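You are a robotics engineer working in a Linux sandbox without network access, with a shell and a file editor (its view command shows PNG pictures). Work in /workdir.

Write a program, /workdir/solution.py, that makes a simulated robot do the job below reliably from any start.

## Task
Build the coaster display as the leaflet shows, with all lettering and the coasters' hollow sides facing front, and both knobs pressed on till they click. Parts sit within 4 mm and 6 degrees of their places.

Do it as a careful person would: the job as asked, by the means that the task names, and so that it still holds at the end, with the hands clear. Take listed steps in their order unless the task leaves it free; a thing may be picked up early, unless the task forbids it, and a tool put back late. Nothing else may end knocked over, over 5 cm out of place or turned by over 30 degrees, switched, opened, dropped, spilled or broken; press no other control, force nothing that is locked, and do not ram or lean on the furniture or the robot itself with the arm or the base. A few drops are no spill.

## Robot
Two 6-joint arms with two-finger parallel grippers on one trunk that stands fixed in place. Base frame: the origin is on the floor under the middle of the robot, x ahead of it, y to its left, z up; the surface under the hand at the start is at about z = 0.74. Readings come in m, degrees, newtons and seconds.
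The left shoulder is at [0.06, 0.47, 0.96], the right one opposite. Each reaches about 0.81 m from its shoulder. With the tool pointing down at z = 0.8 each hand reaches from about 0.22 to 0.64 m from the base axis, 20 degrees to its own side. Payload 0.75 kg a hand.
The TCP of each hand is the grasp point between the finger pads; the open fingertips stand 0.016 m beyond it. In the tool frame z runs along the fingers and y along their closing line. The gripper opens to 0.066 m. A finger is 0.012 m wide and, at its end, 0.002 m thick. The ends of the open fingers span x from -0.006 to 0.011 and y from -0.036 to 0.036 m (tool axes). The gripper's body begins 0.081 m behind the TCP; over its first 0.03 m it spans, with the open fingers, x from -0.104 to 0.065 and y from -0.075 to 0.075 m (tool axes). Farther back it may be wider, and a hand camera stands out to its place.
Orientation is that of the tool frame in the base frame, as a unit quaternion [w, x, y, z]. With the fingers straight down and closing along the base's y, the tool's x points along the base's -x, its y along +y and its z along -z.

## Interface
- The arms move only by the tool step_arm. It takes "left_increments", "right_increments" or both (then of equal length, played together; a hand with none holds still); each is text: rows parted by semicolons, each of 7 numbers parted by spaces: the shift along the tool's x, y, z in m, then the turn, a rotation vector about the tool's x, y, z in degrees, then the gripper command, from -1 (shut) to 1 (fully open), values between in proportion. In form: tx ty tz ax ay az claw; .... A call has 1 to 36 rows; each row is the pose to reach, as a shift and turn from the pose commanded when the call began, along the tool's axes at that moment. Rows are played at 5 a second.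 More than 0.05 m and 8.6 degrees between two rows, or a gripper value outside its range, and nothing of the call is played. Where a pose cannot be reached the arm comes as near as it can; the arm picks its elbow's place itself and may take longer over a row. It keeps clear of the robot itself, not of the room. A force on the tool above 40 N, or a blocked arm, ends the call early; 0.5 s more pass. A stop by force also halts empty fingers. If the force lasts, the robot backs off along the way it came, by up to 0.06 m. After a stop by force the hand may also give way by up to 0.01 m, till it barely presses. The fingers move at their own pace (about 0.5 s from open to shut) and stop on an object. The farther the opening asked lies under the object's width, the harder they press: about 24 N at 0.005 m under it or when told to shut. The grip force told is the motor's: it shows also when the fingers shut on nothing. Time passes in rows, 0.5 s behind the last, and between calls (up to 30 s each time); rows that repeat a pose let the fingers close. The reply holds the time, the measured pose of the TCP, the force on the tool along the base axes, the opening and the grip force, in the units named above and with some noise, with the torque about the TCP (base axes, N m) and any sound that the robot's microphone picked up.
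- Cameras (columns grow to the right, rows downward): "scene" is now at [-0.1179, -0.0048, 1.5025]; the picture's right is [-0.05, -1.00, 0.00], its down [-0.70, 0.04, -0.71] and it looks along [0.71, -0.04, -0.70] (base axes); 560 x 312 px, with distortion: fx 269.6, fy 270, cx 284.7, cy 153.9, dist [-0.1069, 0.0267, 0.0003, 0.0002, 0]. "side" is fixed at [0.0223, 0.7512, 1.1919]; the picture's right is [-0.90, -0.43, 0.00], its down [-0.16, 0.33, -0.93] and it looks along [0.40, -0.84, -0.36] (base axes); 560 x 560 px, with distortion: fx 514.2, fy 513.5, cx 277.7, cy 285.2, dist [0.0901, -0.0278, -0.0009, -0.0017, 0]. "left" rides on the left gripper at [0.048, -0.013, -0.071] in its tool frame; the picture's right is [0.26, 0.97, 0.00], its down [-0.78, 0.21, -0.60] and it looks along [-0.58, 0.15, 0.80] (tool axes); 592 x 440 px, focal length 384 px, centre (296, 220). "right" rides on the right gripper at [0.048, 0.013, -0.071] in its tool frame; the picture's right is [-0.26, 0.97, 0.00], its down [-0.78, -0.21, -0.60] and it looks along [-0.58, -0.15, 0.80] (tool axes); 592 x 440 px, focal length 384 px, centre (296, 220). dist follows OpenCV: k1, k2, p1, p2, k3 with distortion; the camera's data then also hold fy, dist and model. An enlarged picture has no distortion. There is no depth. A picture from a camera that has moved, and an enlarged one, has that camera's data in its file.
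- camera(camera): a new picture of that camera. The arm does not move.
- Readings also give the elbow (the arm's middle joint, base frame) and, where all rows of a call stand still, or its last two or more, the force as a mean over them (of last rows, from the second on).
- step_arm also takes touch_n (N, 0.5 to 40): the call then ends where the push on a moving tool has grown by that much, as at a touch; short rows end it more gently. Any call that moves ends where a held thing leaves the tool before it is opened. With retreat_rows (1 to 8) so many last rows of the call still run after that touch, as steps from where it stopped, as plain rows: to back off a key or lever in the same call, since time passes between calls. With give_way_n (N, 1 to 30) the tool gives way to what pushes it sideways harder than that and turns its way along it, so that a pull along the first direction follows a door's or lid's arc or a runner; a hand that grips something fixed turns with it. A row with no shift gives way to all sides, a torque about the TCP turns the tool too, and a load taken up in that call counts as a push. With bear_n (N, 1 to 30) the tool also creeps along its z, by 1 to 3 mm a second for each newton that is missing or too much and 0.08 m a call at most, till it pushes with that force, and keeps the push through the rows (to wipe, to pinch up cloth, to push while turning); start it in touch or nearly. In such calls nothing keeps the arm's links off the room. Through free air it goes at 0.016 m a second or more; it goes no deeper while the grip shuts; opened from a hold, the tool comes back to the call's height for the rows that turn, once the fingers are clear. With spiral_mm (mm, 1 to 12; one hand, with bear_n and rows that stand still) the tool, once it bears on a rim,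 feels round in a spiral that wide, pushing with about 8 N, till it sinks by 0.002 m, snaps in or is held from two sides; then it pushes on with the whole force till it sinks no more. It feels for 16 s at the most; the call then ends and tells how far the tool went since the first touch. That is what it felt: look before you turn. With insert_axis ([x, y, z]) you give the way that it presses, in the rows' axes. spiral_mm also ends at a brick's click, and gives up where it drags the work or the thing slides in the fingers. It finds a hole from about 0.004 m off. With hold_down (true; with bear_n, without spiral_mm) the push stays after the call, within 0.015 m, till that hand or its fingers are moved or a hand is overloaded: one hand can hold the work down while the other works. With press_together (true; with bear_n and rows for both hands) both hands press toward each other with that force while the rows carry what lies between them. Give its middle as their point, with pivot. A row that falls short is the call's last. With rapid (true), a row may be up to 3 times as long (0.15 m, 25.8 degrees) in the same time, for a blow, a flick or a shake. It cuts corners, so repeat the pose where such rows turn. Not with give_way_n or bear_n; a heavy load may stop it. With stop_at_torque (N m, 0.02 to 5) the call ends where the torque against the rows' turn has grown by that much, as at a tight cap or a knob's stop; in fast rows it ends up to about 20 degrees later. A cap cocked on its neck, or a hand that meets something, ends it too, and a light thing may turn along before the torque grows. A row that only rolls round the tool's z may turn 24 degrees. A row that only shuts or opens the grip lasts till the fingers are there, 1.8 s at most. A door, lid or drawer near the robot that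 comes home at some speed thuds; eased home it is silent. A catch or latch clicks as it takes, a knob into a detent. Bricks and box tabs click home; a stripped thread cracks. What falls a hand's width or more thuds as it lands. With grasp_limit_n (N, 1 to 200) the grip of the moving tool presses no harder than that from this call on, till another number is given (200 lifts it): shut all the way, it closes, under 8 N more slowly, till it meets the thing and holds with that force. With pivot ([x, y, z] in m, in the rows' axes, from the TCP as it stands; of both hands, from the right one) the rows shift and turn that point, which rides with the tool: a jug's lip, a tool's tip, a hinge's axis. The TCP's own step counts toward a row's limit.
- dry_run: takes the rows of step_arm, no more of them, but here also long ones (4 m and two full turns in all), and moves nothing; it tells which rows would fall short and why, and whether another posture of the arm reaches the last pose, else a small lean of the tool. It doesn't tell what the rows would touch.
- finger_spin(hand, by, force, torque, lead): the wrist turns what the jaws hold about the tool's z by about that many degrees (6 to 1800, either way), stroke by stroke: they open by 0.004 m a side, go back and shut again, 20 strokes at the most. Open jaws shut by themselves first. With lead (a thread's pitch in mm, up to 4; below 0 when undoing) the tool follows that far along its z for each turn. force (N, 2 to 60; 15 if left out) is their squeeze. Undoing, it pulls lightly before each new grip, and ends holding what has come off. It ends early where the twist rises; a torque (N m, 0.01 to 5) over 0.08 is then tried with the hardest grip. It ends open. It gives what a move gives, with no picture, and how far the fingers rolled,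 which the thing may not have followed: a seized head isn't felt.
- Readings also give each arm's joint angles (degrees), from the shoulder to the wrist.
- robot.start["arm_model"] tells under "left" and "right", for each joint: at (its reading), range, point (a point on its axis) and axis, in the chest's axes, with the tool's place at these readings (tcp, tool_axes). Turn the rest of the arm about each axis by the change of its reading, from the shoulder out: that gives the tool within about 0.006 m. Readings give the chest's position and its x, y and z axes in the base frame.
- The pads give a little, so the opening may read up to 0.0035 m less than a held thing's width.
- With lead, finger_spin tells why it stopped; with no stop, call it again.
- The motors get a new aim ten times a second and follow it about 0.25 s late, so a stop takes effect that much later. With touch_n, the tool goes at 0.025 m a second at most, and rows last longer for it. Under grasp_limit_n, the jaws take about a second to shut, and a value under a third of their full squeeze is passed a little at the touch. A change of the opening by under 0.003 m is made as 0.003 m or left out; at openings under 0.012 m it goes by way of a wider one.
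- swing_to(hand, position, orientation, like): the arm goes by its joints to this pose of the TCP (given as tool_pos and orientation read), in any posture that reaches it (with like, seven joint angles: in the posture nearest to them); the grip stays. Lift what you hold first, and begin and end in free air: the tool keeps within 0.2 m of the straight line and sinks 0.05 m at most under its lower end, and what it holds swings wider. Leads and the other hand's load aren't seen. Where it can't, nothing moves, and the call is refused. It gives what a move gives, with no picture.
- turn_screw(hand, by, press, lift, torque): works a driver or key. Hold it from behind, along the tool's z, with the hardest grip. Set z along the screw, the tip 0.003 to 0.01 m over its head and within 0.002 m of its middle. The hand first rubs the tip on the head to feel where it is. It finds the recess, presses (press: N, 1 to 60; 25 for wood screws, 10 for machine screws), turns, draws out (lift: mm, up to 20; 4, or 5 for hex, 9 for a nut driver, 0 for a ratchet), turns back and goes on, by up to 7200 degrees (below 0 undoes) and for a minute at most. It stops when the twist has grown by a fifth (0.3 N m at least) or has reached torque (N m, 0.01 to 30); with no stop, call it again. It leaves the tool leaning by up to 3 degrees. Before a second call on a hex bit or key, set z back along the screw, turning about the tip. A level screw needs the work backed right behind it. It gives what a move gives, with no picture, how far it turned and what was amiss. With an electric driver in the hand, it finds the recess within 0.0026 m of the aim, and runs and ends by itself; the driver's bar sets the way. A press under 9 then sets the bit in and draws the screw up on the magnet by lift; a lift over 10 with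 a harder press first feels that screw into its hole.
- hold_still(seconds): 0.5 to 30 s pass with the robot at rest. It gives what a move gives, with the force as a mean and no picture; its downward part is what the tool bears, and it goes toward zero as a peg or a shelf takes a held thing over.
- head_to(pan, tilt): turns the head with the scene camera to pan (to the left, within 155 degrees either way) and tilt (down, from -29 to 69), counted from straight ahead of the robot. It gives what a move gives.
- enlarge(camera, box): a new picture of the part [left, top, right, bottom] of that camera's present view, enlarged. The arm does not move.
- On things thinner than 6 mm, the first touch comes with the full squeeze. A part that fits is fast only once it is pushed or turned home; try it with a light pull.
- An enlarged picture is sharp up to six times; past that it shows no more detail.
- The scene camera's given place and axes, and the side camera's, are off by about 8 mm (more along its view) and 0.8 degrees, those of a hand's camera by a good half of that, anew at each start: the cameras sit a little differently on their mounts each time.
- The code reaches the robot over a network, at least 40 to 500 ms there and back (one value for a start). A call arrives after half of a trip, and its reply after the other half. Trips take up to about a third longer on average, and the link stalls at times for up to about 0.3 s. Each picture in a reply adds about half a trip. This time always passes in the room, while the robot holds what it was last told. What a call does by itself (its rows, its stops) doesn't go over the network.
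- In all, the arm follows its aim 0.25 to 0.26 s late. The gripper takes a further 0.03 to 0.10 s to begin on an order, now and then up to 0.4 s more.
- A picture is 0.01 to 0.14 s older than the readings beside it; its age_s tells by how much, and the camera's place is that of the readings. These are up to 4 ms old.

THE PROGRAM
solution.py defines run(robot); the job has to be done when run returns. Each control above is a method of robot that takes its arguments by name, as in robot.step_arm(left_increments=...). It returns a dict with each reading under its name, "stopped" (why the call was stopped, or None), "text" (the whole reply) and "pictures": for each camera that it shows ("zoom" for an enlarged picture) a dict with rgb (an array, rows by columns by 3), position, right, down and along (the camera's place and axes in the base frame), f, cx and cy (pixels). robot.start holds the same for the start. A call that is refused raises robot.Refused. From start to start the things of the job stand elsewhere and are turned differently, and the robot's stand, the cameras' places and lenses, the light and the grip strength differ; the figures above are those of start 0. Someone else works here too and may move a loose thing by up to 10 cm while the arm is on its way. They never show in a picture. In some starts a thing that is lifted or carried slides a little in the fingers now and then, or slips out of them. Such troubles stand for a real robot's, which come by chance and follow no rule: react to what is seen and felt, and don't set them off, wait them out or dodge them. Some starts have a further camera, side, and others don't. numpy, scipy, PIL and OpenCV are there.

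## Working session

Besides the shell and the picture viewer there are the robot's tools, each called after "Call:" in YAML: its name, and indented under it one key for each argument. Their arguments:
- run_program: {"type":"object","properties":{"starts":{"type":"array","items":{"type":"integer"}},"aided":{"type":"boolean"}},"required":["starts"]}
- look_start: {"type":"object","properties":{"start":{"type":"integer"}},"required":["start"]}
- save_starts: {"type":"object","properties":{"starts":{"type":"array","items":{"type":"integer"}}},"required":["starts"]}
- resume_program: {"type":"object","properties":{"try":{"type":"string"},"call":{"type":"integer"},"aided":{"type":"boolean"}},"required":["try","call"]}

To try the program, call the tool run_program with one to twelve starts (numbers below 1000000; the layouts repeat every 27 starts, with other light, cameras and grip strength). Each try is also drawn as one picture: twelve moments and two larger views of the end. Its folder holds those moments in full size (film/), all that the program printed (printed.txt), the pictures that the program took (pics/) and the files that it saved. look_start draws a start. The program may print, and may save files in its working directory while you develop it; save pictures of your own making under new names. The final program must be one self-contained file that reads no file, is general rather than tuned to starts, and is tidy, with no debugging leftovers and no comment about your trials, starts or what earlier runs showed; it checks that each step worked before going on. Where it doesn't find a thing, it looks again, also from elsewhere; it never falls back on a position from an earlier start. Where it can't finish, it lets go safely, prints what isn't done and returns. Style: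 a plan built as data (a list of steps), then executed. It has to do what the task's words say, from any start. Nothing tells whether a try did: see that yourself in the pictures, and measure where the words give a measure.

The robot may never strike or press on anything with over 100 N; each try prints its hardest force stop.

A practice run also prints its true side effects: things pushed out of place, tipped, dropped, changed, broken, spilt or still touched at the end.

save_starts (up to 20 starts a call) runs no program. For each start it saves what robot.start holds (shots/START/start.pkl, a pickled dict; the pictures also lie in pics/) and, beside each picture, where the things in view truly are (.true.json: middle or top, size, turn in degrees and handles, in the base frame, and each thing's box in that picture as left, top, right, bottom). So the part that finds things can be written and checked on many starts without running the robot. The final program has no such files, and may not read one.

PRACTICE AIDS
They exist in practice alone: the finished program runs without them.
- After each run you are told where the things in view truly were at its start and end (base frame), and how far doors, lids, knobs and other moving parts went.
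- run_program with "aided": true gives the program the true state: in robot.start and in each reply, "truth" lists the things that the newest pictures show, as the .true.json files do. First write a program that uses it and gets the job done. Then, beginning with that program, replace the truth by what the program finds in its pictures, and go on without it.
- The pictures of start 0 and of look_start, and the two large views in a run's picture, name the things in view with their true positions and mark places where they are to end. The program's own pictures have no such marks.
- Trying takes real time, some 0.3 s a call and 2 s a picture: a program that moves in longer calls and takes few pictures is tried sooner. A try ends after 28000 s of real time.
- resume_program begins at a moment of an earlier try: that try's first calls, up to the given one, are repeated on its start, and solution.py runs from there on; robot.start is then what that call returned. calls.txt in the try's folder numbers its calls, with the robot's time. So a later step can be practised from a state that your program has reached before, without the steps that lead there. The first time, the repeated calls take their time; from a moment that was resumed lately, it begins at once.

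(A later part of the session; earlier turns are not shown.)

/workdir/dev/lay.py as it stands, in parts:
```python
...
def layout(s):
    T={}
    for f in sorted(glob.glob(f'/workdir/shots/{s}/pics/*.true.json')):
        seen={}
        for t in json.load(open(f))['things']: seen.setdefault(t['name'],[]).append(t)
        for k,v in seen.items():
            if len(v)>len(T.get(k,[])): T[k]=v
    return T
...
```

```bash
cd /workdir; cat src/70_choice.py src/80_skills.py src/90_plan.py
```

```text
# ---------------------------------------------------------------------------
# Choosing hands, grasps and resting places
# ---------------------------------------------------------------------------

BACK_OFF = at(z=-45)
HOVER = 18 * MM


def strain(arm, tools):
    """How awkward these tool poses are for an arm; infinite where it cannot take them."""
    q = arm.solve(tools)
    room = joint_room(q)
    stretch = np.maximum(0, 1 - (q[..., 2] - JOINT_LOW[2]) / (35 * DEG))
    camera_level = 1 + (tools @ arm.mount)[..., 2, 2]
    cost = (3 * stretch ** 2 + 2 * np.maximum(0, 1 - room / (15 * DEG)) ** 2
            + 0.6 * (1 + tools[..., 2, 2]) + 0.6 * camera_level ** 2)
    return np.where(room > 0, cost, np.inf)


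def visit_costs(bench, arm, kind, tools, ignore):
    """The cost of taking or leaving a part with the tool at each of these poses."""
    stages = np.array([tools, tools @ BACK_OFF, shifted(tools, Z * (kind.sink * MM + HOVER))])
    cost, q = strain(arm, stages).max(0), arm.solve(stages)
    cost[abs(q - q[0]).max((0, -1)) > 50 * DEG] = np.inf
    fine = np.isfinite(cost)
    if fine.any():
        around = Space(bench, arm, ignore, kind.gap, alone=True)
        gap = np.min([around.gaps(stage[fine]) for stage in q], axis=0)
        tightness = 3 * np.maximum(0, 1 - gap / (12 * MM)) ** 2 + 3 * np.maximum(0, 2 - gap / MM)
        cost[fine] += np.where(gap > -2 * MM, tightness, np.inf)
    return cost


@dataclass
class Place:
    """A pose on a base, and how deep (m) a part goes in to get there."""
    base: Body
    seat: np.ndarray
    sink: float = 0.0

    @property
    def T(self):
        return self.base.T @ self.seat


@dataclass
class Carry:
    """A way to bring a part to a place: the arm, and its hold on the part at the start."""
    cost: float = np.inf
    arm: Arm = None
    hold: np.ndarray = None
    place: Place = None


def cheapest(ways):
    return min(ways, key=lambda way: way.cost, default=Carry())


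def best_carry(bench, part, start, place, ignore=()):
    kind, ways = KINDS[part.kind], []
    for arm in bench.arms:
        take = visit_costs(bench, arm, kind, start @ kind.holds, [part])
        if np.isfinite(take).any():
            leave = visit_costs(bench, arm, kind, place.T @ kind.holds, [part, *ignore])
            higher = (kind.grasps[:, 2, 3] - kind.grasps[0, 2, 3]) / MM
            total = take + leave.min(1, keepdims=True) + kind.shallow * higher[:, None]
            ways.append(Carry(total.min(), arm, kind.holds.reshape(-1, 4, 4)[total.argmin()], place))
    return cheapest(ways)


def is_free(bench, part, place):
    """Whether a part would stand in a place with room between it and all other things."""
    margin = 3 * MM if place.sink else 15 * MM
    points = carry(place.T, skin(part.shape))
    points[:, 2] = np.maximum(points[:, 2], points[:, 2].min() + place.sink + margin + 10 * MM)
    others = [body for body in bench.things.values() if body is not part]
    return clearance(points[None], np.zeros(len(points)), others)[0] > margin


def best_stopover(bench, part, spots, place, ignore=()):
    """The carry to that one of the free spots from which the part gets on best to its place."""
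    ways = [best_carry(bench, part, part.T, spot) for spot in spots if is_free(bench, part, spot)]
    for way in ways:
        if np.isfinite(way.cost):
            way.cost += best_carry(bench, part, way.place.T, place, ignore).cost
    return cheapest(ways)


def best_handle(bench, arm, goal):
    """A handle of the plinth on an arm's own side, and a hold on it that serves up to the goal."""
    plinth, options = bench["plinth"], []
    stages = between(plinth.T, goal, np.linspace(0, 1, 4))
    outward = plinth.T[:3, 1] * np.sign(plinth.T[1, 1]) * SIDES[arm.side]
    for rank, handle in enumerate(HANDLES):
        holds = handle.holds.reshape(-1, 4, 4)
        holds = holds[clearance(carry(plinth.T @ holds, PALM_BALLS[:, :3]), PALM_BALLS[:, 3], [plinth]) > 4 * MM]
        cost = np.max([visit_costs(bench, arm, handle, T @ holds, [plinth]) for T in stages], axis=0)
        q = arm.solve(stages[:, None] @ holds)
        cost[abs(np.diff(q, axis=0)).max((0, 2)) > 25 * DEG] = np.inf
        centres, radii = arm.balls(q[0], handle.gap)
        cost[((centres - plinth.middle) @ outward - radii).min(1) < 8 * MM] = np.inf
        cost += 1.5 * (rank + abs(holds[:, 1, 1]))
        options.append((cost.min(), handle, holds[cost.argmin()]))
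    print(arm.side, [float(round(c, 1)) for c, _, h in options])
    cost, handle, hold = min(options, key=lambda option: option[0])
    if not np.isfinite(cost):
        raise Failed(f"the {arm.side} hand cannot reach the plinth")
    return handle, hold


# ---------------------------------------------------------------------------
# Skills
# ---------------------------------------------------------------------------

SEEN = 0.4


def make_room(bench, arm):
    for other in bench.arms:
        if other is not arm and abs(other.q - HOME).max() > 5 * DEG:
            travel(bench, other, HOME)


def reach_for(bench, arm, part, kind, hold):
    """Brings the open fingers to either side of a part."""
    machine = bench.machine
    machine.grip([arm], kind.gap)
    travel(bench, arm, arm.solve(part.T @ hold @ BACK_OFF))
    if bench.is_loose(part) and bench.follow(part) or bench.look(arm, part, reach=12) < SEEN:
        raise Failed(f"the {part.name} is not where it was")
    machine.glide(arm, part.T @ hold @ at(z=-28), 0.004)
    for short in (23, 18, 13, 8, 4, 1, 0):
        goal = part.T @ hold @ at(z=-short)
        machine.creep(arm, goal, 0.3)
        if norm((goal - arm.tool())[:3, 3]) > (5 + short / 2) * MM:
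            raise Failed(f"the {arm.side} hand does not get to the {part.name}")
    if bench.is_loose(part) and bench.follow(part):
        raise Failed(f"the {part.name} has been moved")


def check_grip(arm, part, kind):
    if abs(arm.opening / MM - kind.width + 1.5) > 4.5:
        raise Failed(f"the {arm.side} hand did not close on the {part.name}")


def take(bench, part, way):
    """Grips a part and lifts it clear; returns the place that it came from."""
    machine, arm, kind = bench.machine, way.arm, KINDS[part.kind]
    make_room(bench, arm)
    reach_for(bench, arm, part, kind, way.hold)
    machine.grip([arm], 0)
    print('  grip', arm.opening, mmdeg(inv(part.T @ way.hold) @ arm.tool()))
    check_grip(arm, part, kind)
    origin = Place(part.base, inv(part.base.T) @ part.T, kind.sink * MM * (not bench.is_loose(part)))
    arm.held, arm.hold, arm.in_hand, part.base = part, way.hold, inv(arm.tool()) @ part.T, None
    machine.lift(arm, kind.sink * MM + HOVER)
    bench.look(arm, part)
    check_hold(arm)
    return origin


def tool_for(arm, goal):
    """The tool's pose that puts the held part at a goal."""
    return goal @ inv(arm.in_hand)


class Lowering:
    """Brings a held part down into a place, by sight and by touch."""

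    def __init__(self, bench, arm, place, aside):
        self.bench, self.machine, self.arm, self.part = bench, bench.machine, arm, arm.held
        self.aside = place.T[:3, :2] @ aside * MM
        kind = KINDS[self.part.kind]
        cost = visit_costs(bench, arm, kind, tool_for(arm, place.T @ kind.turns), [self.part])
        if not np.isfinite(cost).any():
            raise Failed(f"the {arm.side} hand cannot bring the {self.part.name} to its place")
        self.place = Place(place.base, place.seat @ kind.turns[cost.argmin()], place.sink)

    def above(self, height):
        return shifted(tool_for(self.arm, self.place.T), self.aside + Z * height)

    def offset(self):
        return (self.arm.tool() @ self.arm.in_hand - self.place.T)[:3, 3]

    def watch(self):
        self.bench.look(self.arm, self.part, self.place.T)
        check_hold(self.arm)

    def show(self, tag):
        print('  ', tag, mmdeg(inv(self.place.T) @ self.arm.tool() @ self.arm.in_hand), self.arm.force)

    def approach(self):
        """Comes to just above the place, and returns the height last aimed at."""
        arm, sink = self.arm, self.place.sink
        travel(self.bench, arm, arm.solve(self.above(sink + HOVER + 12 * MM)))
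        self.watch()
        self.machine.glide(arm, self.above(sink + HOVER), 0.003)
        level, watched = sink + HOVER, False
        while self.offset()[2] > sink + 4 * MM and level > sink - 10 * MM:
            level -= 3 * MM
            self.machine.creep(arm, self.above(level))
            if not watched and self.offset()[2] < sink + 11 * MM:
                watched = True
                self.watch()
        self.show('entry')
        return level

    def sink(self, level, enough):
        """Goes down till the part rests no higher than enough; wiggles it where it catches."""
        arm, wiggles, stalls = self.arm, 0, 0
        while wiggles < 5 and level > -25 * MM:
            before = self.offset()[2]
            level -= 7 * MM if 6 * MM < before < self.place.sink - 8 * MM else 3 * MM
            self.machine.creep(arm, self.above(level), 0)
            self.show('%.0f' % (level / MM))
            stalls = stalls + 1 if self.offset()[2] > before - 1.2 * MM else 0
            while (stalls > 2 or stalls and arm.force[2] > 5) and wiggles < 5:
                before = self.offset()[2]
                if before < min(enough, (2.5 + 1.5 * wiggles) * MM):
                    return
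                wiggles += 1
                toward = np.clip(-1000 * self.offset(), -2, 2) * [1, 1, 0]
                circle = ring(1.5 + 0.6 * wiggles, -wiggles / 2, sides=8) + toward
                self.machine.push(arm, self.above(level), [*circle, 0 * Z])
                self.show('wiggle')
                stalls *= self.offset()[2] > before - 1.5 * MM

    def press(self):
        """Pushes down ever harder till a click is heard."""
        for force in (5, 10, 15, 20, 25, 30):
            self.machine.push(self.arm, self.above(0), [-Z * force] * 2)
            self.show('press %d' % force)
            if self.machine.clicked:
                return True
        return False


def check_hold(arm):
    if arm.opening < (KINDS[arm.held.kind].width - 5) * MM:
        part, arm.held = arm.held, None
        raise Failed(f"the {part.name} slipped out of the fingers")


def let_go(bench, arm, place):
    """Opens the fingers, draws them back and checks that the part has stayed in its place."""
    machine, part = bench.machine, arm.held
    machine.relax([arm])
    machine.grip([arm], KINDS[part.kind].gap)
    arm.held, part.base, part.T = None, place.base, place.T
    machine.glide(arm, arm.tool() @ BACK_OFF, 0.008)
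    seen = bench.look(arm, part)
    print('  left', seen, mmdeg(inv(place.T) @ part.T))
    if seen < SEEN:
        raise Failed(f"the {part.name} did not stay in its place")


def put(bench, arm, place):
    """Sets the held part into a place; a knob on a post is pressed till it clicks."""
    snaps = place.base.kind == "post"
    enough = 7 * MM if snaps else np.clip(0.4 * place.sink, 4 * MM, 6 * MM)
    for aside in ((0, 0), (0, 0), (2.5, 0), (-2.5, 0), (0, 2.5), (0, -2.5)):
        lowering = Lowering(bench, arm, place, aside)
        bench.machine.clicked = False
        lowering.sink(lowering.approach(), enough)
        lowering.watch()
        lowering.show('seen')
        home = lowering.offset()[2] < enough + 1 * MM
        if snaps:
            home = bench.machine.clicked or home and lowering.press()
        if home:
            return let_go(bench, arm, lowering.place)
        bench.machine.relax([arm])
        bench.machine.lift(arm, place.sink + HOVER - lowering.offset()[2])
    raise Failed(f"the {arm.held.name} does not go in")


def move(bench, part, way):
    if not np.isfinite(way.cost):
        raise Failed(f"no hand can move the {part.name}")
    print(part.name, way.arm.side, '%.2f' % way.cost, len(bench.machine.robot.log))
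    origin = take(bench, part, way)
    try:
        put(bench, way.arm, way.place)
    except Failed as trouble:
        print('back:', trouble)
        if way.arm.held:
            put(bench, way.arm, origin)
        raise


def slide_plinth(bench, goal):
    """Slides the plinth to a goal with both hands, which take part of its weight."""
    machine, plinth = bench.machine, bench["plinth"]
    handles = {arm: best_handle(bench, arm, goal) for arm in bench.arms}
    make_room(bench, bench.arms[0])
    for arm, (handle, hold) in handles.items():
        reach_for(bench, arm, plinth, handle, hold)
    machine.grip(bench.arms, 0)
    print([arm.opening for arm in bench.arms])
    for arm, (handle, _) in handles.items():
        check_grip(arm, plinth, handle)
    holds = {arm: inv(plinth.T) @ arm.tool() for arm in bench.arms}
    pulls = {arm: Z * 5.0 for arm in bench.arms}
    start = plinth.T
    for _ in range(40):
        left = twist(inv(plinth.T) @ goal)
        if norm(left[:2]) < 10 * MM:
            break
        target = between(plinth.T, goal, min(1, 0.015 / norm(left[:2])))
        machine.play({arm: [arm.solve(target @ holds[arm]) - sag(arm.q) + arm.yielding(pulls[arm])]
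                      for arm in bench.arms}, 0.006)
        for arm in bench.arms:
            miss = (target @ holds[arm] - arm.tool())[:3, 3] * [1, 1, 0]
            pull = pulls[arm] * [0.9, 0.9, 1] + 200 * miss
            pulls[arm] = pull * min(1, 22 / norm(pull))
        now, then = (np.array([tool[:3, 3] for tool in tools]) for tools in (
            [arm.tool() for arm in bench.arms], [start @ hold for hold in holds.values()]))
        (x, y, _), (u, v, _) = now[0] - now[1], then[0] - then[1]
        plinth.T = (pose(now.mean(0) * [1, 1, 0], Z * (np.arctan2(y, x) - np.arctan2(v, u)))
                    @ pose(-then.mean(0) * [1, 1, 0]) @ start)
    machine.relax(bench.arms)
    for arm, (handle, _) in handles.items():
        machine.grip([arm], handle.gap)
        machine.glide(arm, arm.tool() @ BACK_OFF, 0.008)
    print('  slid', [float(bench.look(arm, plinth, reach=20)) for arm in bench.arms], mmdeg(inv(goal) @ plinth.T))


# ---------------------------------------------------------------------------
# The steps
# ---------------------------------------------------------------------------

def building_site(bench):
    """Where on the board the plinth is within easy reach of both hands."""
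    board = bench["board"]
    x, y = board.T[:2, 3] / MM
    turned = abs(heading(bench["plinth"].T)) > np.pi / 2
    return Place(board, at(max(-100, 360 - x), np.clip(-y, -35, 35), PLINTH_HEIGHT, 180 * turned))


def place_of(bench, name):
    """The place of a part in the display; post 1 and knob 1 go on the robot's right."""
    plinth, (kind, *number) = bench["plinth"], name.split()
    sink = KINDS[bench[name].kind].sink * MM
    if kind == "knob":
        return Place(bench[f"post {number[0]}"], inv(SEATS["post 1"]) @ SEATS["knob 1"], sink)
    if kind == "post" and plinth.T[1, 1] < 0:
        name = f"post {3 - int(number[0])}"
    return Place(plinth, SEATS[name], sink)


def find_things(bench):
    for arm in bench.arms:
        bench.machine.swing(arm, HOME)
    bench.turn_head(0, 52)
    bench.survey()


def set_aside(bench, name):
    """Moves a part out of the plinth's way, if it is in it."""
    part, plinth, site = bench[name], bench["plinth"], building_site(bench)
    points = carry(part.T, skin(part.shape))
    sweep_of_plinth = [Body(PLINTH, T) for T in between(plinth.T, site.T, np.linspace(0, 1, 5))]
    if clearance(points[None], np.zeros(len(points)), sweep_of_plinth)[0] > (0.012 if part.kind == "knob" else 0.039):
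        return
    if part.kind == "knob":
        spots = [Place(bench["board"], at(x, y)) for x in (0, 45) for y in (290, 330, 370)]
        way = cheapest(best_carry(bench, part, part.T, spot) for spot in spots if is_free(bench, part, spot))
    else:
        spots = [Place(bench.table, at(10, side * y, -BOARD_THICKNESS, yaw))
                 for side in (1, -1) for y in (445, 505) for yaw in (90, -90)]
        later = Place(site.base, site.seat @ SEATS[name])
        way = best_stopover(bench, part, spots, later, [plinth, bench["riser"], bench["sign"]])
    move(bench, part, way)


def draw_plinth_near(bench):
    slide_plinth(bench, building_site(bench).T)


def stopovers(bench, part):
    """Places on the display where one hand can leave a part for the other."""
    if part.kind == "knob":
        front = -44 if bench["plinth"].T[0, 0] > 0 else 95
        return [Place(bench["plinth"], at(front, y, 0 if front < 0 else -PLINTH_HEIGHT))
                for y in (-178, -140, -105, 105, 140, 178)]
    return [place_of(bench, other.name) for other in bench.things.values()
            if other.kind == part.kind and other is not part]


def mount(bench, name):
    """Puts a part in its place in the display, by way of the other hand if that is far easier."""
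    part, place = bench[name], place_of(bench, name)
    way = best_carry(bench, part, part.T, place)
    if way.cost > 2.5:
        detour = best_stopover(bench, part, stopovers(bench, part), place)
        if detour.cost + 1 < way.cost:
            move(bench, part, detour)
            way = best_carry(bench, part, part.T, place)
    move(bench, part, way)


def withdraw(bench):
    for arm in bench.arms:
        travel(bench, arm, HOME)


PLAN = [
    (find_things,),
    (calibrate,),
    (set_aside, "riser", "sign", "knob 1", "knob 2"),
    (draw_plinth_near,),
    (mount, "riser"),
    (mount, "post 1", "post 2"),
    (mount, "black tile", "white tile"),
    (mount, "purple coaster", "blue coaster", "green coaster"),
    (mount, "yellow coaster", "orange coaster", "red coaster"),
    (mount, "sign"),
    (mount, "knob 1", "knob 2"),
    (withdraw,),
]


def recover(bench):
    """Frees the hands, takes them home and looks again where things are."""
    machine = bench.machine
    for arm in bench.arms:
        if abs(arm.q - HOME).max() > 5 * DEG:
            machine.relax([arm])
            machine.grip([arm], min(FULL_OPENING, max(arm.gap, arm.opening + 14 * MM)))
            arm.held = None
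            machine.glide(arm, arm.tool() @ BACK_OFF, 0.008)
            machine.swing(arm, arm.q - sag(arm.q))
    withdraw(bench)
    bench.review()


def execute(bench):
    for action, *names in PLAN:
        if action is mount and bench[names[0]].kind != "knob":
            source = np.mean([bench[name].T[1, 3] for name in names])
            names.sort(key=lambda name: -abs(place_of(bench, name).T[1, 3] - source))
        for arguments in [[name] for name in names] or [[]]:
            for tries_left in (2, 1, 0):
                try:
                    action(bench, *arguments)
                    break
                except Failed as trouble:
                    print("TROUBLE", trouble, len(bench.machine.robot.log))
                    recover(bench)
                    if not tries_left:
                        raise


def run(robot):
    execute(Bench(Machine(robot)))
```

```bash
cd /workdir; for f in debug t3 replay one looks surv feas fake lay; do echo "#### $f"; cat dev/$f.py; done; ls runs | tail -30; ls shots
```

```text
#### debug


# ======================= development hooks =======================
import pickle, time, os
np.set_printoptions(precision=2, suppress=True, linewidth=170)
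def overlay(view, bodies, scene, sc=2):
    im = (np.clip(view.image[..., ::-1], 0, 1.25) * 204).astype('u1')
    im = cv2.resize(im, None, fx=sc, fy=sc, interpolation=cv2.INTER_CUBIC)
    for line in outlines([view], bodies, scene, 4):
        off, w = line.edges(3)
        for u, o, k in zip(line.pixels(line.body.T), off, w):
            col = (255, 255, 0) if k > .2 and abs(o) < 1.3 else (255, 0, 255)
            cv2.circle(im, tuple(np.round(((u + .5) * sc - .5) * 8).astype(int)), 6, col, -1, cv2.LINE_AA, 3)
    return im
def sheet(name, ims, cols=3):
    H = max(i.shape[0] for i in ims); W = max(i.shape[1] for i in ims)
    ims = [cv2.copyMakeBorder(i, 0, H - i.shape[0], 0, W - i.shape[1], 0) for i in ims]
    ims += [ims[0] * 0] * (-len(ims) % cols)
    cv2.imwrite(name, np.vstack([np.hstack(ims[i:i + cols]) for i in range(0, len(ims), cols)]), [cv2.IMWRITE_JPEG_QUALITY, 88] if name.endswith('jpg') else [])
def mmdeg(T): return twist(T) / np.repeat([MM, DEG], 3)
KEYS = {'plinth': 'plinth', 'riser': 'riser', 'sign': 'header', 'board': 'board', 'post': 'sign post', 'knob': 'knob'}
def truth_error(bench, truth, names=None):
    tb = [t for t in truth if 'board' in t['name']]
    if not tb: return 'no board'
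    tb = tb[0]; B = pose([*tb['centre'][:2], .749], Z * np.radians(tb['yaw'] + 90)); out = []
    for n, b in bench.things.items():
        if names and n not in names: continue
        key = KEYS.get(b.kind) or (n.split()[0] + (' display' if b.kind == 'coaster' else ' price'))
        mine = carry(inv(bench['board'].T), b.middle[None])[0]
        c = [carry(inv(B), np.array([t['centre']]))[0] for t in truth if key in t['name']]
        if c and n != 'board':
            e = min((mine - x for x in c), key=norm) / MM
            out.append('%s(%.0f %.0f %.0f)' % (n.replace(' ', '')[:6], *e))
    return ' '.join(out)
class Recorder:
    def __init__(s, robot): s.r = robot; s.start = robot.start; s.Refused = robot.Refused; s.log = []; s.truth = robot.start.get('truth'); s.t = 0
    def __getattr__(s, name):
        def f(**k):
            r = getattr(s.r, name)(**k); s.log.append((name, k, r))
            s.t = r.get('t', s.t)
            if r.get('truth'): s.truth = r['truth']
            return r
        return f
    def save(s): pickle.dump((s.start, s.log), open('rec.pkl', 'wb'))
LOOKS = []; STATES = []
def trace():
    old_fit, old_look = fit, Bench.look
    last = {}
    def f(views, *a, **k):
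        last['v'] = views; return old_fit(views, *a, **k)
    globals()['fit'] = f
    def look(self, arm, part, *a, **k):
        before = part.T.copy(); A = arm.T.copy(); tool = arm.tool()
        R = self.machine.robot
        STATES.append((pickle.dumps(state_of(self)), R.i if hasattr(type(R), 'is_replay') else len(R.log), arm.side, part.name, a, k))
        r = old_look(self, arm, part, *a, **k)
        n = len(LOOKS)
        print('   look', n, part.name, '%.2f' % r, 'part', mmdeg(inv(before) @ part.T), 'arm', (arm.tool() - tool)[:3, 3] / MM)
        ims = [overlay(v, self.things.values(), self.scene(), 1) for v in last['v']]
        ims = [cv2.resize(i, None, fx=330 / i.shape[0], fy=330 / i.shape[0], interpolation=cv2.INTER_AREA) for i in ims]
        im = np.hstack(ims); cv2.putText(im, '%d %s %.2f' % (n, part.name, r), (4, 16), 0, .55, (0, 255, 0), 2)
        LOOKS.append(cv2.imencode('.jpg', im, [cv2.IMWRITE_JPEG_QUALITY, 92])[1])
        return r
    Bench.look = look
def dump(b):
    pickle.dump(LOOKS, open('looks.pkl', 'wb')); pickle.dump(STATES, open('states.pkl', 'wb'))
    pickle.dump(state_of(b), open('state.pkl', 'wb'))
def state_of(b):
    return dict(table=b.table.T, head=b.head, white=b.white, things=[(x.name, x.kind, x.T, x.base and x.base.name) for x in b.things.values()],
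                arms=[{**{k: v for k, v in vars(a).items()}, 'held': a.held and a.held.name} for a in b.arms])
def restore(b, st):
    b.head, b.white, b.table = st['head'], st['white'], Body(SURROUNDINGS, st['table'])
    for n, k, T, base in st['things']:
        b.add(n, k, coaster_shape(n.split()[0]) if k == 'coaster' else tile_shape(n.split()[0]) if k == 'tile' else globals()[k.upper()], T)
    for n, k, T, base in st['things']: b[n].base = b.things.get(base)
    for a, d in zip(b.arms, st['arms']): vars(a).update(d); a.held = a.held and b[a.held]
#### t3
def run(robot):
    R = Recorder(robot); trace(); b = Bench(Machine(R))
    out = open('log.txt', 'w'); real = print
    def log(*a):
        real(*a, file=out); out.flush()
        if not str(a[0]).startswith(' '): LINES.append(' '.join(map(str, a)))
    globals()['print'] = log; LINES = []
    try: execute(b)
    except Failed as f: print('FAILED', f)
    finally: R.save(); dump(b); real(*[l[:110] for l in LINES[:-1] if l.startswith(('TROUBLE', 'back'))], LINES[-1], sep=' | ')
#### replay
import pickle,sys,glob
exec(''.join(open(f).read() for f in sorted(glob.glob('/workdir/src/*.py')))+open('/workdir/dev/debug.py').read())
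def load(run): return pickle.load(open(glob.glob(f'/workdir/runs/{run}*/rec.pkl')[0],'rb'))
class Replay:
    class Refused(Exception): pass
    is_replay=True
    def __init__(s,run): s.start,s.log=load(run); s.i=0
    def __getattr__(s,name):
        def f(**k):
            n,kk,r=s.log[s.i]; s.i+=1
            assert n==name,(n,name,s.i)
            return r
        return f
def joint_history(run):
    """yields (side, aims of the call, q read after)"""
    start,log=load(run); arms={s:Arm(s,start) for s in SIDES}
    for n,k,r in log:
        if 'left_tool_pos' in r:
            for a in arms.values(): a.read(r)
        if n=='swing_to':
            a=arms[k['hand']]; a.aim=np.delete(k['like'],2)*DEG*a.signs
        if n=='step_arm':
            for s,a in arms.items():
                if s+'_increments' in k:
                    rows=np.array([[float(v) for v in x.split()] for x in k[s+'_increments'].split(';')])
                    aims=inverse(forward(a.aim)@untwist(rows[:,:6]*np.repeat([1,DEG],3))); old=a.aim; a.aim=aims[-1]
                    yield s,old,aims,a.q.copy(),r
def bench_of(run):
    R=Replay(run);b=Bench(Machine(R));restore(b,pickle.load(open(glob.glob(f'/workdir/runs/{run}*/state.pkl')[0],'rb')));return b

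_cache={}
def at_look(run,n):
    """bench just before look n, and a function that redoes the look"""
    if run not in _cache: _cache[run]=(Replay(run),pickle.load(open(glob.glob(f'/workdir/runs/{run}*/states.pkl')[0],'rb')))
    R,S=_cache[run]; st,i,side,name,a,k=S[n]
    R.i=i; b=Bench(Machine(R)); restore(b,pickle.loads(st))
    b.lens=[r for nm,kk,r in R.log[:i] if nm=='camera' and kk['camera']=='scene'][-1]['pictures']['scene']
    arm=[x for x in b.arms if x.side==side][0]
    return b,arm,b[name],a,k
#### one
exec(open('/workdir/dev/replay.py').read())
# usage: one.py run n1 n2 ... : redo looks, large overlay and likeness
ims=[]
for n in sys.argv[2:]:
    b,arm,part,a,k=at_look(sys.argv[1],int(n))
    old=fit; V={}
    def f(views,*aa,**kk): V['v']=views; return old(views,*aa,**kk)
    fit=f; b.scene(); before=part.T.copy()
    r=b.look(arm,part,*a,**k); fit=old
    print(n,part.name,r,mmdeg(inv(before)@part.T))
    for v in V['v']:
        im=overlay(v,[part,b['plinth']],b.scene(),2); ims.append(cv2.resize(im,None,fx=660/im.shape[0],fy=660/im.shape[0],interpolation=cv2.INTER_AREA))
    v=V['v'][0]; ims.append(cv2.resize(cv2.cvtColor((v.likeness(part.shape.paint[0])*255).astype('u1'),8),None,fx=1.5,fy=1.5)[:, 150:700])
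rows=[np.hstack(ims[i:i+3]) for i in range(0,len(ims),3)]
cv2.imwrite('/workdir/dev/a.png',np.vstack(rows))
#### looks
import sys,glob,pickle,cv2,numpy as np
# usage: looks.py run i j k ...
L=pickle.load(open(glob.glob(f'/workdir/runs/{sys.argv[1]}*/looks.pkl')[0],'rb'))
ims=[cv2.imdecode(L[int(i)],1) for i in sys.argv[2:]]
W=max(i.shape[1] for i in ims); ims=[cv2.copyMakeBorder(i,0,0,0,W-i.shape[1],0) for i in ims]
c=2 if len(ims)>3 else 1
ims+=[ims[0]*0]*(-len(ims)%c)
cv2.imwrite('/workdir/dev/a.png',np.vstack([np.hstack(ims[i:i+c]) for i in range(0,len(ims),c)]))
#### surv
exec(open('/workdir/dev/replay.py').read())
for run in sys.argv[1:]:
    R=Replay(run); b=Bench(Machine(R)); V=[]
    oz=Bench.zoom
    def z(s,*a,**k): V.append(oz(s,*a,**k)); return V[-1]
    Bench.zoom=z
    try: find_things(b)
    except Exception as e: print('EXC',repr(e))
    Bench.zoom=oz
    T=[r['truth'] for n,k,r in R.log[:R.i] if r.get('truth')]
    print(run,truth_error(b,max(T,key=len),['plinth','riser','sign','knob 1','knob 2']) if T else '',[int(np.degrees(heading(b[n].T))) for n in ('plinth','sign')])
sheet('/workdir/dev/a.png',[overlay(v,b.things.values(),b.scene(),2) for v in (V[7],V[2],V[5],V[6])],2)
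#### feas
exec(open('/workdir/dev/fake.py').read())
from multiprocessing import Pool
real=print
def one(s):
    global move,slide_plinth,print
    out=[]; print=lambda *a:None
    b=fake(s)
    def move(bench,part,way):
        if not np.isfinite(way.cost): out.append('!!'+part.name); return
        if way.cost>2 or way.place.base.kind in('board','') or part.kind=='knob': out.append('%s %s %.1f'%(part.name.replace(' ','')[:5],way.arm.side[0],way.cost))
        part.T,part.base=way.place.T,way.place.base
    def slide_plinth(bench,goal):
        for arm in bench.arms:
            try:
                h,hold=best_handle(bench,arm,goal); out.append('%s%d'%('pin' if h is HANDLES[0] else 'WALL',round(np.degrees(np.arccos(-hold[2,2])))))
            except Failed: out.append('!!plinth')
        bench['plinth'].T=goal
    for action,*names in PLAN[2:-1]:
        if action is mount and b[names[0]].kind != "knob":
            source = np.mean([b[name].T[1, 3] for name in names])
            names.sort(key=lambda name: -abs(place_of(b, name).T[1, 3] - source))
        for a in [[n] for n in names] or [[]]: action(b,*a)
    return '%d: '%s+', '.join(out)
with Pool(8) as p:
    for l in p.imap(one,[int(a) for a in sys.argv[1:]] or range(27)): real(l)
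#### fake
exec(open('/workdir/dev/replay.py').read())
sys.path.insert(0,'/workdir/dev')
from lay import layout
def fake(s):
    class R: start=pickle.load(open(f'/workdir/shots/{s}/start.pkl','rb'))
    m=Machine(R);b=Bench(m);T=layout(s)
    for a in m.arms: a.q=HOME.copy()
    def P(t,z,flip=0): return pose([*t['centre'][:2],z],Z*np.radians((t['yaw']+180)%180-90+180*flip))
    B=b.add('board','board',BOARD,P(T['coaster display work board'][0],.749)).T
    b.add('plinth','plinth',PLINTH,P(T['terrazzo display plinth'][0],.791,s%27 in(14,26)))
    b.add('riser','riser',RISER,P(T['slotted oak riser'][0],.749))
    b.add('sign','sign',SIGN,P(T['header sign'][0],.749,s%27 in(5,6,19,20,23,24)))
    for c,sl in zip(('green','orange','purple','yellow','red','blue'),COASTER_RACK): b.add(c+' coaster','coaster',coaster_shape(c),B@sl)
    for c,sl in zip(('black','white'),TILE_RACK): b.add(c+' tile','tile',tile_shape(c),B@sl)
    for i,sl in enumerate(POST_STAND): b.add(f'post {i+1}','post',POST,B@sl)
    for i,t in enumerate(sorted(T['post knob'],key=lambda t:t['centre'][1])): b.add(f'knob {i+1}','knob',KNOB,P(t,.749 if (inv(B)@P(t,0))[1,3]<.4 else .74))
    b.table=Body(SURROUNDINGS,B)
    return b
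#### lay
import json,glob,numpy as np
def layout(s):
    T={}
    for f in sorted(glob.glob(f'/workdir/shots/{s}/pics/*.true.json')):
        seen={}
        for t in json.load(open(f))['things']: seen.setdefault(t['name'],[]).append(t)
        for k,v in seen.items():
            if len(v)>len(T.get(k,[])): T[k]=v
    return T
if __name__=='__main__':
  for s in range(27):
    T=layout(s);b=T['coaster display work board'][0];a=np.radians(b['yaw']+90);c=np.array(b['centre'][:2]);R=np.array([[np.cos(a),np.sin(a)],[-np.sin(a),np.cos(a)]])
    f=lambda t:'(%4.0f %4.0f %4.0f)'%(*(R@(np.array(t['centre'][:2])-c)*1000),(t['yaw']-b['yaw']+90)%180-90)
    print('%2d'%s,'B %.3f %6.3f %3.0f'%(*c,b['yaw']+90),'P',f(T['terrazzo display plinth'][0]),'R',f(T['slotted oak riser'][0]),'S',f(T['header sign'][0]),'K',*[f(k)[:10] for k in T.get('post knob',[])])
003_start0
004_start14
004_start21
004_start26
004_start5
005_start2
006_start2
006_start3
007_start0
008_start26
009_start4
010_start4
011_start2
012_start2
013_start2
014_start2
015_start2
016_start2
017_start2
018_start2
019_start1
020_start0
020_start1
020_start3
021_start14
021_start21
021_start26
021_start4
021_start7
021_start8
0
1
10
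11
12
13
14
15
16
17
18
19
2
20
21
22
23
24
25
26
27
28
29
3
30
31
32
33
34
35
36
37
38
39
4
5
6
7
8
9
```

```bash
cd /workdir; python dev/lay.py; ls start0/pics; python - <<'E'
import sys; sys.path.insert(0,'dev')
from lay import layout
for s in range(27,40):
    T=layout(s); T0=layout(s-27)
    print(s,[ (k,[round(v,3) for v in T[k][0]['centre']],[round(v,3) for v in T0[k][0]['centre']]) for k in ('terrazzo display plinth','post knob') if k in T and k in T0])
E
```

```text
 0 B 0.412 -0.012  -1 P (  85   -1    0) R ( -34  -82   -4) S (-120   -0    0) K (  10  344 (  24  269
 1 B 0.472 -0.005   0 P (  85    1    0) R ( -40    0    0) S (-120    0    0) K (   6  380 (  24  250
 2 B 0.416  0.000   1 P (  85   -0    0) R ( -40   -0    0) S (-120    0    0) K (  25  340 (   6  241
 3 B 0.461  0.002   1 P (  85   -0    0) R ( -40   -0    0) S (-120   -1    0) K (  25  315 (  25  270
 4 B 0.502 -0.005   2 P (  85   -1    0) R ( -40    0    0) S (-120    0    0) K (  28  339 (  28  247
 5 B 0.407 -0.001   0 P (  85    0    0) R ( -40   -1    0) S (-130   27   13) K (  31  359 (  24  270
 6 B 0.454  0.087  -1 P (  85   -1    0) R ( -40    0    0) S (-108   45    3) K (  25  339 (  40  231
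 7 B 0.418 -0.014   1 P (  85   -0    0) R ( -40    1    0) S (-120    1    0) K ( -10  444 (  27  271
 8 B 0.468 -0.009  -1 P (  85   -1    0) R ( -76   55    0) S (-120    1    0) K (  47  385 (  43  268
 9 B 0.411 -0.053  -1 P (  85    0    0) R ( -45   17   -7) S (-120   -0    0) K (  25  340 (  25  270
10 B 0.492 -0.033   0 P (  85    0    0) R ( -40    0    0) S (-123   24    9) K (  39  384 (  23  282
11 B 0.412 -0.045   0 P (  85    1    0) R ( -77   38    0) S (-120   -1    0) K (  47  382 (  37  268
12 B 0.414  0.016   0 P (  85    0    0) R ( -54   18    6) S (-120    0    0) K (  42  349 (  35  232
13 B 0.442 -0.025   0 P (  85   -1    0) R ( -40    0    0) S (-120    1    0) K (  15  395 (  16  229
14 B 0.461 -0.041  -1 P (  79   31   -6) R ( -40   -1    0) S ( -96   -1   -4) K (   8  354 (  23  270
15 B 0.405 -0.027   1 P (  85   -0    0) R ( -40   -0    0) S (-120    0    0) K (  12  315 (  26  270
16 B 0.474 -0.075  -1 P (  85    0    0) R ( -40    0    0) S (-166   46   -1) K (  38  351 (  24  251
17 B 0.459 -0.056   1 P (  85   -0    0) R ( -40   -0    0) S (-120    0    0) K (  25  319 (  26  270
18 B 0.470  0.057  -1 P (  85   -1    0) R ( -40    0    0) S (-120    1    0) K (  26  356 (  19  249
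19 B 0.448 -0.037  -1 P (  85   -1    0) R ( -37  -70    3) S (-125   38   11) K (  10  395 (  27  244
20 B 0.420  0.012   0 P (  85    1    0) R ( -40    0    0) S (-109  -11   -1) K (  33  396 (  43  243
21 B 0.415 -0.002   0 P ( 152   14   -1) R ( -52  -63    4) S (-120    0    0) K (  46  351 (  34  199
22 B 0.470 -0.074  -2 P (  85   -1    0) R ( -40   -0    0) S (-130   74  -13) K (  -4  444 (  11  243
23 B 0.406 -0.025   0 P (  85   -1    0) R ( -40    0    0) S (-121   14  -10) K (  21  322 (   8  262
24 B 0.505 -0.039   0 P (  85   -1    0) R ( -40    0    0) S (-126   19   -5) K (  21  389 (  13  235
25 B 0.412  0.001   0 P (  85    0    0) R ( -22   44   -3) S ( -98   10    1) K (  26  390 (  24  270
26 B 0.507 -0.055   1 P (  67    8   -3) R ( -46  -75    2) S (-120   -1    0) K (  31  387 (  31  280
000_left.json
000_left.png
000_right.json
000_right.png
000_scene.json
000_scene.png
000_side.json
000_side.png
27 [('terrazzo display plinth', [0.497, -0.014, 0.777], [0.497, -0.014, 0.777]), ('post knob', [0.428, 0.332, 0.762], [0.428, 0.332, 0.762])]
28 [('terrazzo display plinth', [0.557, -0.004, 0.777], [0.557, -0.004, 0.777]), ('post knob', [0.478, 0.375, 0.762], [0.478, 0.375, 0.762])]
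29 [('terrazzo display plinth', [0.501, 0.001, 0.777], [0.501, 0.001, 0.777]), ('post knob', [0.435, 0.34, 0.762], [0.435, 0.34, 0.762])]
30 [('terrazzo display plinth', [0.546, 0.003, 0.777], [0.546, 0.003, 0.777]), ('post knob', [0.481, 0.317, 0.762], [0.481, 0.317, 0.762])]
31 [('terrazzo display plinth', [0.587, -0.003, 0.777], [0.587, -0.003, 0.777]), ('post knob', [0.518, 0.335, 0.762], [0.518, 0.335, 0.762])]
32 [('terrazzo display plinth', [0.492, -0.001, 0.777], [0.492, -0.001, 0.777]), ('post knob', [0.438, 0.358, 0.762], [0.438, 0.358, 0.762])]
33 [('terrazzo display plinth', [0.539, 0.085, 0.777], [0.539, 0.085, 0.777]), ('post knob', [0.485, 0.426, 0.762], [0.485, 0.426, 0.762])]
34 [('terrazzo display plinth', [0.503, -0.013, 0.777], [0.503, -0.013, 0.777]), ('post knob', [0.4, 0.43, 0.753], [0.4, 0.43, 0.753])]
35 [('terrazzo display plinth', [0.553, -0.011, 0.777], [0.553, -0.011, 0.777]), ('post knob', [0.522, 0.375, 0.762], [0.522, 0.375, 0.762])]
36 [('terrazzo display plinth', [0.496, -0.055, 0.777], [0.496, -0.054, 0.777]), ('post knob', [0.442, 0.286, 0.762], [0.442, 0.287, 0.762])]
37 [('terrazzo display plinth', [0.577, -0.033, 0.777], [0.577, -0.033, 0.777]), ('post knob', [0.531, 0.351, 0.762], [0.531, 0.351, 0.762])]
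38 [('terrazzo display plinth', [0.497, -0.045, 0.777], [0.497, -0.044, 0.777]), ('post knob', [0.459, 0.337, 0.762], [0.459, 0.337, 0.762])]
39 [('terrazzo display plinth', [0.499, 0.016, 0.777], [0.499, 0.016, 0.777]), ('post knob', [0.456, 0.365, 0.762], [0.456, 0.365, 0.762])]
```

View /workdir/start0/pics/000_scene.png

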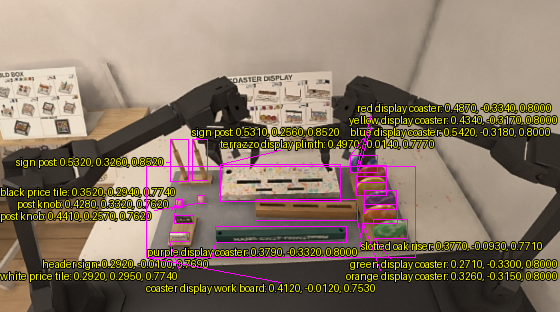

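```bash
cd /workdir; cat dev/x.py dev/y.py; time python dev/feas.py 2>&1 | cut -c1-200
```

```text
exec(open('/workdir/dev/replay.py').read())
import time
for run in sys.argv[1:]:
    at_look(run,0); S=_cache[run][1]; t=time.time(); print(run)
    for n in range(len(S)):
        d=pickle.loads(S[n][0])['arms'][S[n][2]=='right']
        if not d['held']: continue
        b,arm,part,a,k=at_look(run,n); b.look(arm,part,*a,**k)
    print(time.time()-t)
exec(open('dev/replay.py').read())
b=bench_of('017');arm=b.arms[0]
g=np.array([-0.6509032333563548, 0.22511415375931, 2.200443730821231, 1.8393467784434747, 0.6123463426024602, 0.7833875739577291])
S=Space(b,arm);t=time.time();print(arm.tool(g));print(np.array(S.route(g))/DEG,time.time()-t)
obs=S.obstacles
for o in obs:
    S.obstacles=[o];x=S.gaps(g[None])[0]
    if x<.039: print(o.name,x)
0: riser r 0.1, sign l 0.2, pin30, pin40, knob1 l 4.4, knob1 r 2.7, knob2 l 0.8
1: riser r 0.1, sign l 0.2, pin40, pin40, knob1 l 4.4, knob1 r 2.7, knob2 l 0.8
2: riser r 0.1, sign l 0.2, pin30, pin40, knob1 l 4.4, knob1 r 2.7, knob2 l 0.8
3: riser l 0.1, sign r 0.2, pin40, pin50, knob1 l 4.4, knob1 r 2.7, knob2 l 0.8
4: riser l 0.4, sign l 1.3, WALL25, WALL20, post1 l 2.1, knob1 l 3.4, knob1 r 1.7, knob2 l 0.8
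5: riser r 0.1, sign l 0.2, pin30, pin40, knob1 l 4.4, knob1 r 2.7, knob2 l 0.8
6: riser l 0.1, sign l 0.2, pin30, WALL30, knob1 l 2.7, knob2 l 0.8
7: riser r 0.1, sign l 0.2, pin30, pin40, knob1 l 4.4, knob1 r 2.7, knob2 l 0.8
8: riser l 2.2, sign r 0.2, WALL15, pin40, knob1 l 4.5, knob1 r 2.8, knob2 l 0.8
9: riser r 0.1, sign l 0.3, pin40, pin20, knob1 l 4.3, knob1 r 2.6, knob2 l 0.8
10: riser r 0.1, sign l 0.7, WALL35, pin40, knob1 l 3.4, knob1 r 0.9, knob2 l 0.8
11: riser r 2.5, sign l 0.2, pin40, pin30, knob1 l 4.4, knob1 r 2.7, knob2 l 0.8
12: riser l 0.1, sign r 0.2, pin30, pin40, knob1 l 4.4, knob1 r 2.7, knob2 l 0.8
13: riser r 0.1, sign l 0.2, knob1 l 1.5, pin40, pin40, knob1 l 4.4, knob1 r 2.7, knob2 l 0.8
14: riser r 0.1, sign r 0.1, pin40, pin20, knob1 l 3.6, knob2 l 0.8
15: riser r 0.1, sign l 0.2, pin30, pin30, knob1 l 4.4, knob1 r 2.7, knob2 l 0.8
16: riser r 0.1, sign r 0.3, WALL35, pin40, knob1 l 3.9, knob1 r 2.2, knob2 l 0.8
17: riser r 0.1, sign l 0.3, WALL25, pin40, knob1 l 4.0, knob1 r 2.3, knob2 l 0.8
18: riser l 0.1, sign r 0.4, pin30, WALL25, knob1 l 4.4, knob2 l 0.8
19: riser r 0.1, sign l 0.2, knob1 l 1.5, pin40, pin40, knob1 l 4.4, knob1 r 2.7, knob2 l 0.8
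20: riser l 0.1, sign r 0.2, pin30, pin40, knob1 l 4.4, knob1 r 2.7, knob2 l 0.8
21: riser r 0.1, sign l 0.2, knob1 l 1.5, WALL15, WALL20, knob1 l 4.4, knob1 r 2.7, knob2 l 0.8
22: riser r 0.1, sign r 0.6, knob1 l 1.5, WALL35, pin40, knob1 l 4.0, knob1 r 2.3, knob2 l 0.8
23: riser r 0.1, sign l 0.2, pin40, pin30, knob1 l 4.4, knob1 r 2.7, knob2 l 0.8
24: riser r 0.2, sign l 2.2, knob1 l 1.5, WALL35, WALL15, post1 l 2.5, knob1 l 3.5, knob1 r 1.8, knob2 l 0.8
25: riser l 0.6, sign r 0.2, pin30, pin40, knob1 l 4.4, knob1 r 2.7, knob2 l 0.8
26: riser r 0.3, sign r 0.2, pin40, pin30, white l 2.5, knob1 l 6.5, knob1 r 2.3, knob2 l 0.8
real	3m50.986s
user	7m33.834s
sys	0m2.390s
```

```bash
cd /workdir; python - <<'E'
import sys; sys.path.insert(0,'dev')
from lay import layout
import json
T=layout(21)
for k in ('terrazzo display plinth','red display coaster','black price tile'): print(k,T[k])
for s in range(27):
    T=layout(s); b=T['coaster display work board'][0]['yaw']
    print(s,[round(t['yaw']-b) for k in T if 'display coaster' in k or 'tile' in k for t in T[k]],end=' ')
E
```

```text
terrazzo display plinth [{'name': 'terrazzo display plinth', 'centre': [0.567, 0.012, 0.773], 'size': [0.4, 0.13, 0.056], 'yaw': -91.0, 'tilt': 5, 'foot_top_z': [0.739, 0.807], 'box': [0, 153, 312, 310]}]
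red display coaster [{'name': 'red display coaster', 'centre': [0.496, -0.322, 0.8], 'size': [0.1, 0.1, 0.01], 'yaw': -90.0, 'tilt': 90, 'foot_top_z': [0.747, 0.853]}]
black price tile [{'name': 'black price tile', 'centre': [0.351, 0.303, 0.774], 'size': [0.05, 0.006, 0.042], 'yaw': -90.0, 'tilt': 0, 'foot_top_z': [0.753, 0.795], 'box': [432, 89, 502, 124]}]
0 [0, 0, 0, 0, 0, 0, 0, 0] 1 [0, 0, 0, 0, 0, 0, 0, 0] 2 [0, 0, 0, 0, 0, 0, 0, 0] 3 [0, 0, 0, 0, 0, 0, 0, 0] 4 [0, 0, 0, 0, 0, 0, 0, 0] 5 [0, 0, 0, 0, 0, 0, 0, 0] 6 [0, 0, 0, 0, 0, 0, 0, 0] 7 [0, 0, 0, 0, 0, 0, 0, 0] 8 [0, 0, 0, 0, 0, 0, 0, 0] 9 [0, 0, 0, 0, 0, 0, 0, 0] 10 [0, 0, 0, 0, 0, 0, 0, 0] 11 [0, 0, 0, 0, 0, 0, 0, 0] 12 [0, 0, 0, 0, 0, 0, 0, 0] 13 [0, 0, 0, 0, 0, 0, 0, 0] 14 [0, 0, 0, 0, 0, 0, 0, 0] 15 [0, 0, 0, 0, 0, 0, 0, 0] 16 [0, 0, 0, 0, 0, 0, 0, 0] 17 [0, 0, 0, 0, 0, 0, 0, 0] 18 [0, 0, 0, 0, 0, 0, 0, 0] 19 [0, 0, 0, 0, 0, 0, 0, 0] 20 [0, 0, 0, 0, 0, 0, 0, 0] 21 [0, 0, 0, 0, 0, 0, 0, 0] 22 [0, 0, 0, 0, 0, 0, 0, 0] 23 [0, 0, 0, 0, 0, 0, 0, 0] 24 [0, 0, 0, 0, 0, 0, 0, 0] 25 [0, 0, 0, 0, 0, 0, 0, 0] 26 [0, 0, 0, 0, 0, 0, 0, 0] 
```

```bash
cd /workdir; grep -h "follow" runs/02[01]*/log.txt | cut -c1-110 | awk '{print}' | sort -k2,2 | head -70
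```

```text
   follow knob 1 0.00 0.00 [  81.86 -152.68   -0.18    0.08   -0.02   -0.  ]
   follow knob 1 0.00 0.00 [ 120.83 -124.15   -0.05    0.03   -0.01    0.  ]
   follow knob 1 0.00 0.00 [ 121.18 -123.81   -0.06    0.04   -0.01   -0.  ]
   follow knob 1 0.00 0.00 [ 80.6  143.83  -0.02  -0.02  -0.02   0.  ]
   follow knob 1 0.00 0.00 [ 90.72 147.59  -0.02  -0.02  -0.02   0.  ]
   follow knob 1 0.00 0.00 [-155.31  -76.76   -0.02    0.07    0.03   -0.  ]
   follow knob 1 0.00 0.00 [159.22 -50.37  -0.12  -0.01   0.05  -0.  ]
   follow knob 1 0.00 0.00 [172.3  -18.07  -0.15  -0.04   0.05   0.  ]
   follow knob 1 0.00 0.00 [172.32 -17.88  -0.15  -0.03   0.05   0.  ]
   follow knob 1 0.00 0.04 [-117.15 -110.06   -0.      0.     -0.      0.  ]
   follow knob 1 0.00 0.75 [-50.14   5.34   0.     0.     0.     0.  ]
   follow knob 1 0.00 0.80 [-110.1    -1.46    0.     -0.      0.     -0.  ]
   follow knob 1 0.47 0.47 [0. 0. 0. 0. 0. 0.]
   follow knob 1 0.75 0.91 [-0.06 -1.5  -0.    0.    0.    0.  ]
   follow knob 1 0.75 0.92 [-0.06 -1.5  -0.    0.    0.   -0.  ]
   follow knob 1 0.80 0.77 [-1.5   0.04 -0.   -0.   -0.    0.  ]
   follow knob 1 0.80 0.80 [ 0.  0.  0.  0. -0. -0.]
   follow knob 1 0.81 0.79 [ 0.  0. -0.  0. -0. -0.]
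   follow knob 1 0.82 0.82 [0. 0. 0. 0. 0. 0.]
   follow knob 1 0.83 0.83 [-0.  0.  0.  0.  0. -0.]
   follow knob 1 0.84 0.81 [-1.47 -1.53  0.    0.    0.   -0.  ]
   follow knob 1 0.85 0.81 [-2.96 -1.57  0.   -0.    0.    0.  ]
   follow knob 1 0.86 0.85 [-1.5   0.04 -0.    0.   -0.   -0.  ]
   follow knob 1 0.88 0.90 [ 1.5  -0.02 -0.   -0.    0.   -0.  ]
   follow knob 1 0.89 0.88 [-1.52 -1.48  0.   -0.    0.    0.  ]
   follow knob 1 0.91 0.88 [-0.02 -1.5  -0.    0.   -0.    0.  ]
   follow knob 1 0.96 0.94 [-1.5   0.05  0.   -0.    0.   -0.  ]
   follow knob 1 0.96 0.96 [-1.5   0.05  0.   -0.    0.   -0.  ]
   follow knob 1 0.97 0.96 [-1.47 -1.53 -0.    0.   -0.   -0.  ]
   follow knob 1 0.98 0.96 [-1.52 -1.48  0.   -0.   -0.    0.  ]
   follow knob 2 0.00 0.89 [-110.1    -1.46    0.     -0.      0.     -0.  ]
   follow knob 2 0.17 0.86 [  4.9  -11.54  -0.     0.     0.    -0.  ]
   follow knob 2 0.62 0.62 [-1.5   0.01  0.    0.    0.   -0.  ]
   follow knob 2 0.75 0.75 [ 0. -0.  0.  0.  0.  0.]
   follow knob 2 0.75 0.75 [ 0. -0.  0.  0.  0.  0.]
   follow knob 2 0.79 0.79 [ 0.  0.  0. -0.  0.  0.]
   follow knob 2 0.80 0.80 [-1.46 -1.53  0.    0.    0.    0.  ]
   follow knob 2 0.80 0.80 [-1.47 -1.53  0.    0.    0.    0.  ]
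   follow knob 2 0.81 0.79 [-1.47 -1.53  0.    0.    0.   -0.  ]
   follow knob 2 0.83 0.81 [-3.04 -1.43 -0.   -0.   -0.   -0.  ]
   follow knob 2 0.83 0.83 [ 1.54  1.46  0.    0.   -0.    0.  ]
   follow knob 2 0.84 0.84 [-1.46  1.54  0.    0.   -0.   -0.  ]
   follow knob 2 0.85 0.82 [ 0.04  1.5   0.    0.   -0.   -0.  ]
   follow knob 2 0.85 0.84 [-0.04 -1.5  -0.    0.    0.    0.  ]
   follow knob 2 0.86 0.85 [-0.  0. -0.  0. -0. -0.]
   follow knob 2 0.89 0.85 [-0.06 -1.5  -0.    0.    0.    0.  ]
   follow knob 2 0.89 0.88 [0. 0. 0. 0. 0. 0.]
   follow knob 2 0.89 0.88 [0. 0. 0. 0. 0. 0.]
   follow knob 2 0.89 0.91 [ 1.5  -0.02 -0.    0.    0.   -0.  ]
   follow knob 2 0.90 0.90 [ 1.47  1.53  0.    0.   -0.    0.  ]
   follow knob 2 0.90 0.90 [-0. -0.  0.  0.  0.  0.]
   follow knob 2 0.91 0.89 [0. 0. 0. 0. 0. 0.]
   follow knob 2 0.91 0.91 [-0.  0.  0. -0. -0. -0.]
   follow knob 2 0.92 0.92 [ 0.  0. -0. -0. -0.  0.]
   follow knob 2 0.93 0.91 [-1.53  1.47 -0.    0.   -0.   -0.  ]
   follow knob 2 0.93 0.92 [ 1.5  -0.03  0.   -0.   -0.    0.  ]
   follow knob 2 0.94 0.94 [ 0.  0.  0. -0.  0.  0.]
   follow knob 2 0.97 0.95 [-0.06 -1.5  -0.    0.    0.   -0.  ]
   follow plinth 0.19 0.90 [ 35.42  20.8    0.     0.     0.   -33.5 ]
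   follow plinth 0.64 0.64 [-1.5  -0.01 -0.   -0.01 -0.02  0.  ]
   follow plinth 0.76 0.63 [-1.5   0.01  0.    0.01  0.02 -0.  ]
   follow plinth 0.77 0.52 [-0.    0.    0.    0.05 -0.01 -0.  ]
   follow plinth 0.77 0.63 [-1.5   0.01  0.    0.    0.02  0.  ]
   follow plinth 0.78 0.52 [ 0.    0.    0.    0.05 -0.01 -0.  ]
   follow plinth 0.78 0.77 [-1.5  -0.01 -0.   -0.01 -0.02 -0.  ]
   follow plinth 0.79 0.52 [-0.09 -1.5  -0.    0.06  0.05  0.  ]
   follow plinth 0.80 0.52 [ 1.5  -0.1  -0.    0.04  0.03  0.  ]
   follow plinth 0.80 0.52 [-0.09 -1.5  -0.    0.04  0.04 -0.  ]
   follow plinth 0.80 0.53 [ 1.49 -0.15  0.    0.05 -0.01 -0.  ]
   follow plinth 0.81 0.63 [-1.5   0.01  0.    0.01  0.03  0.  ]
```

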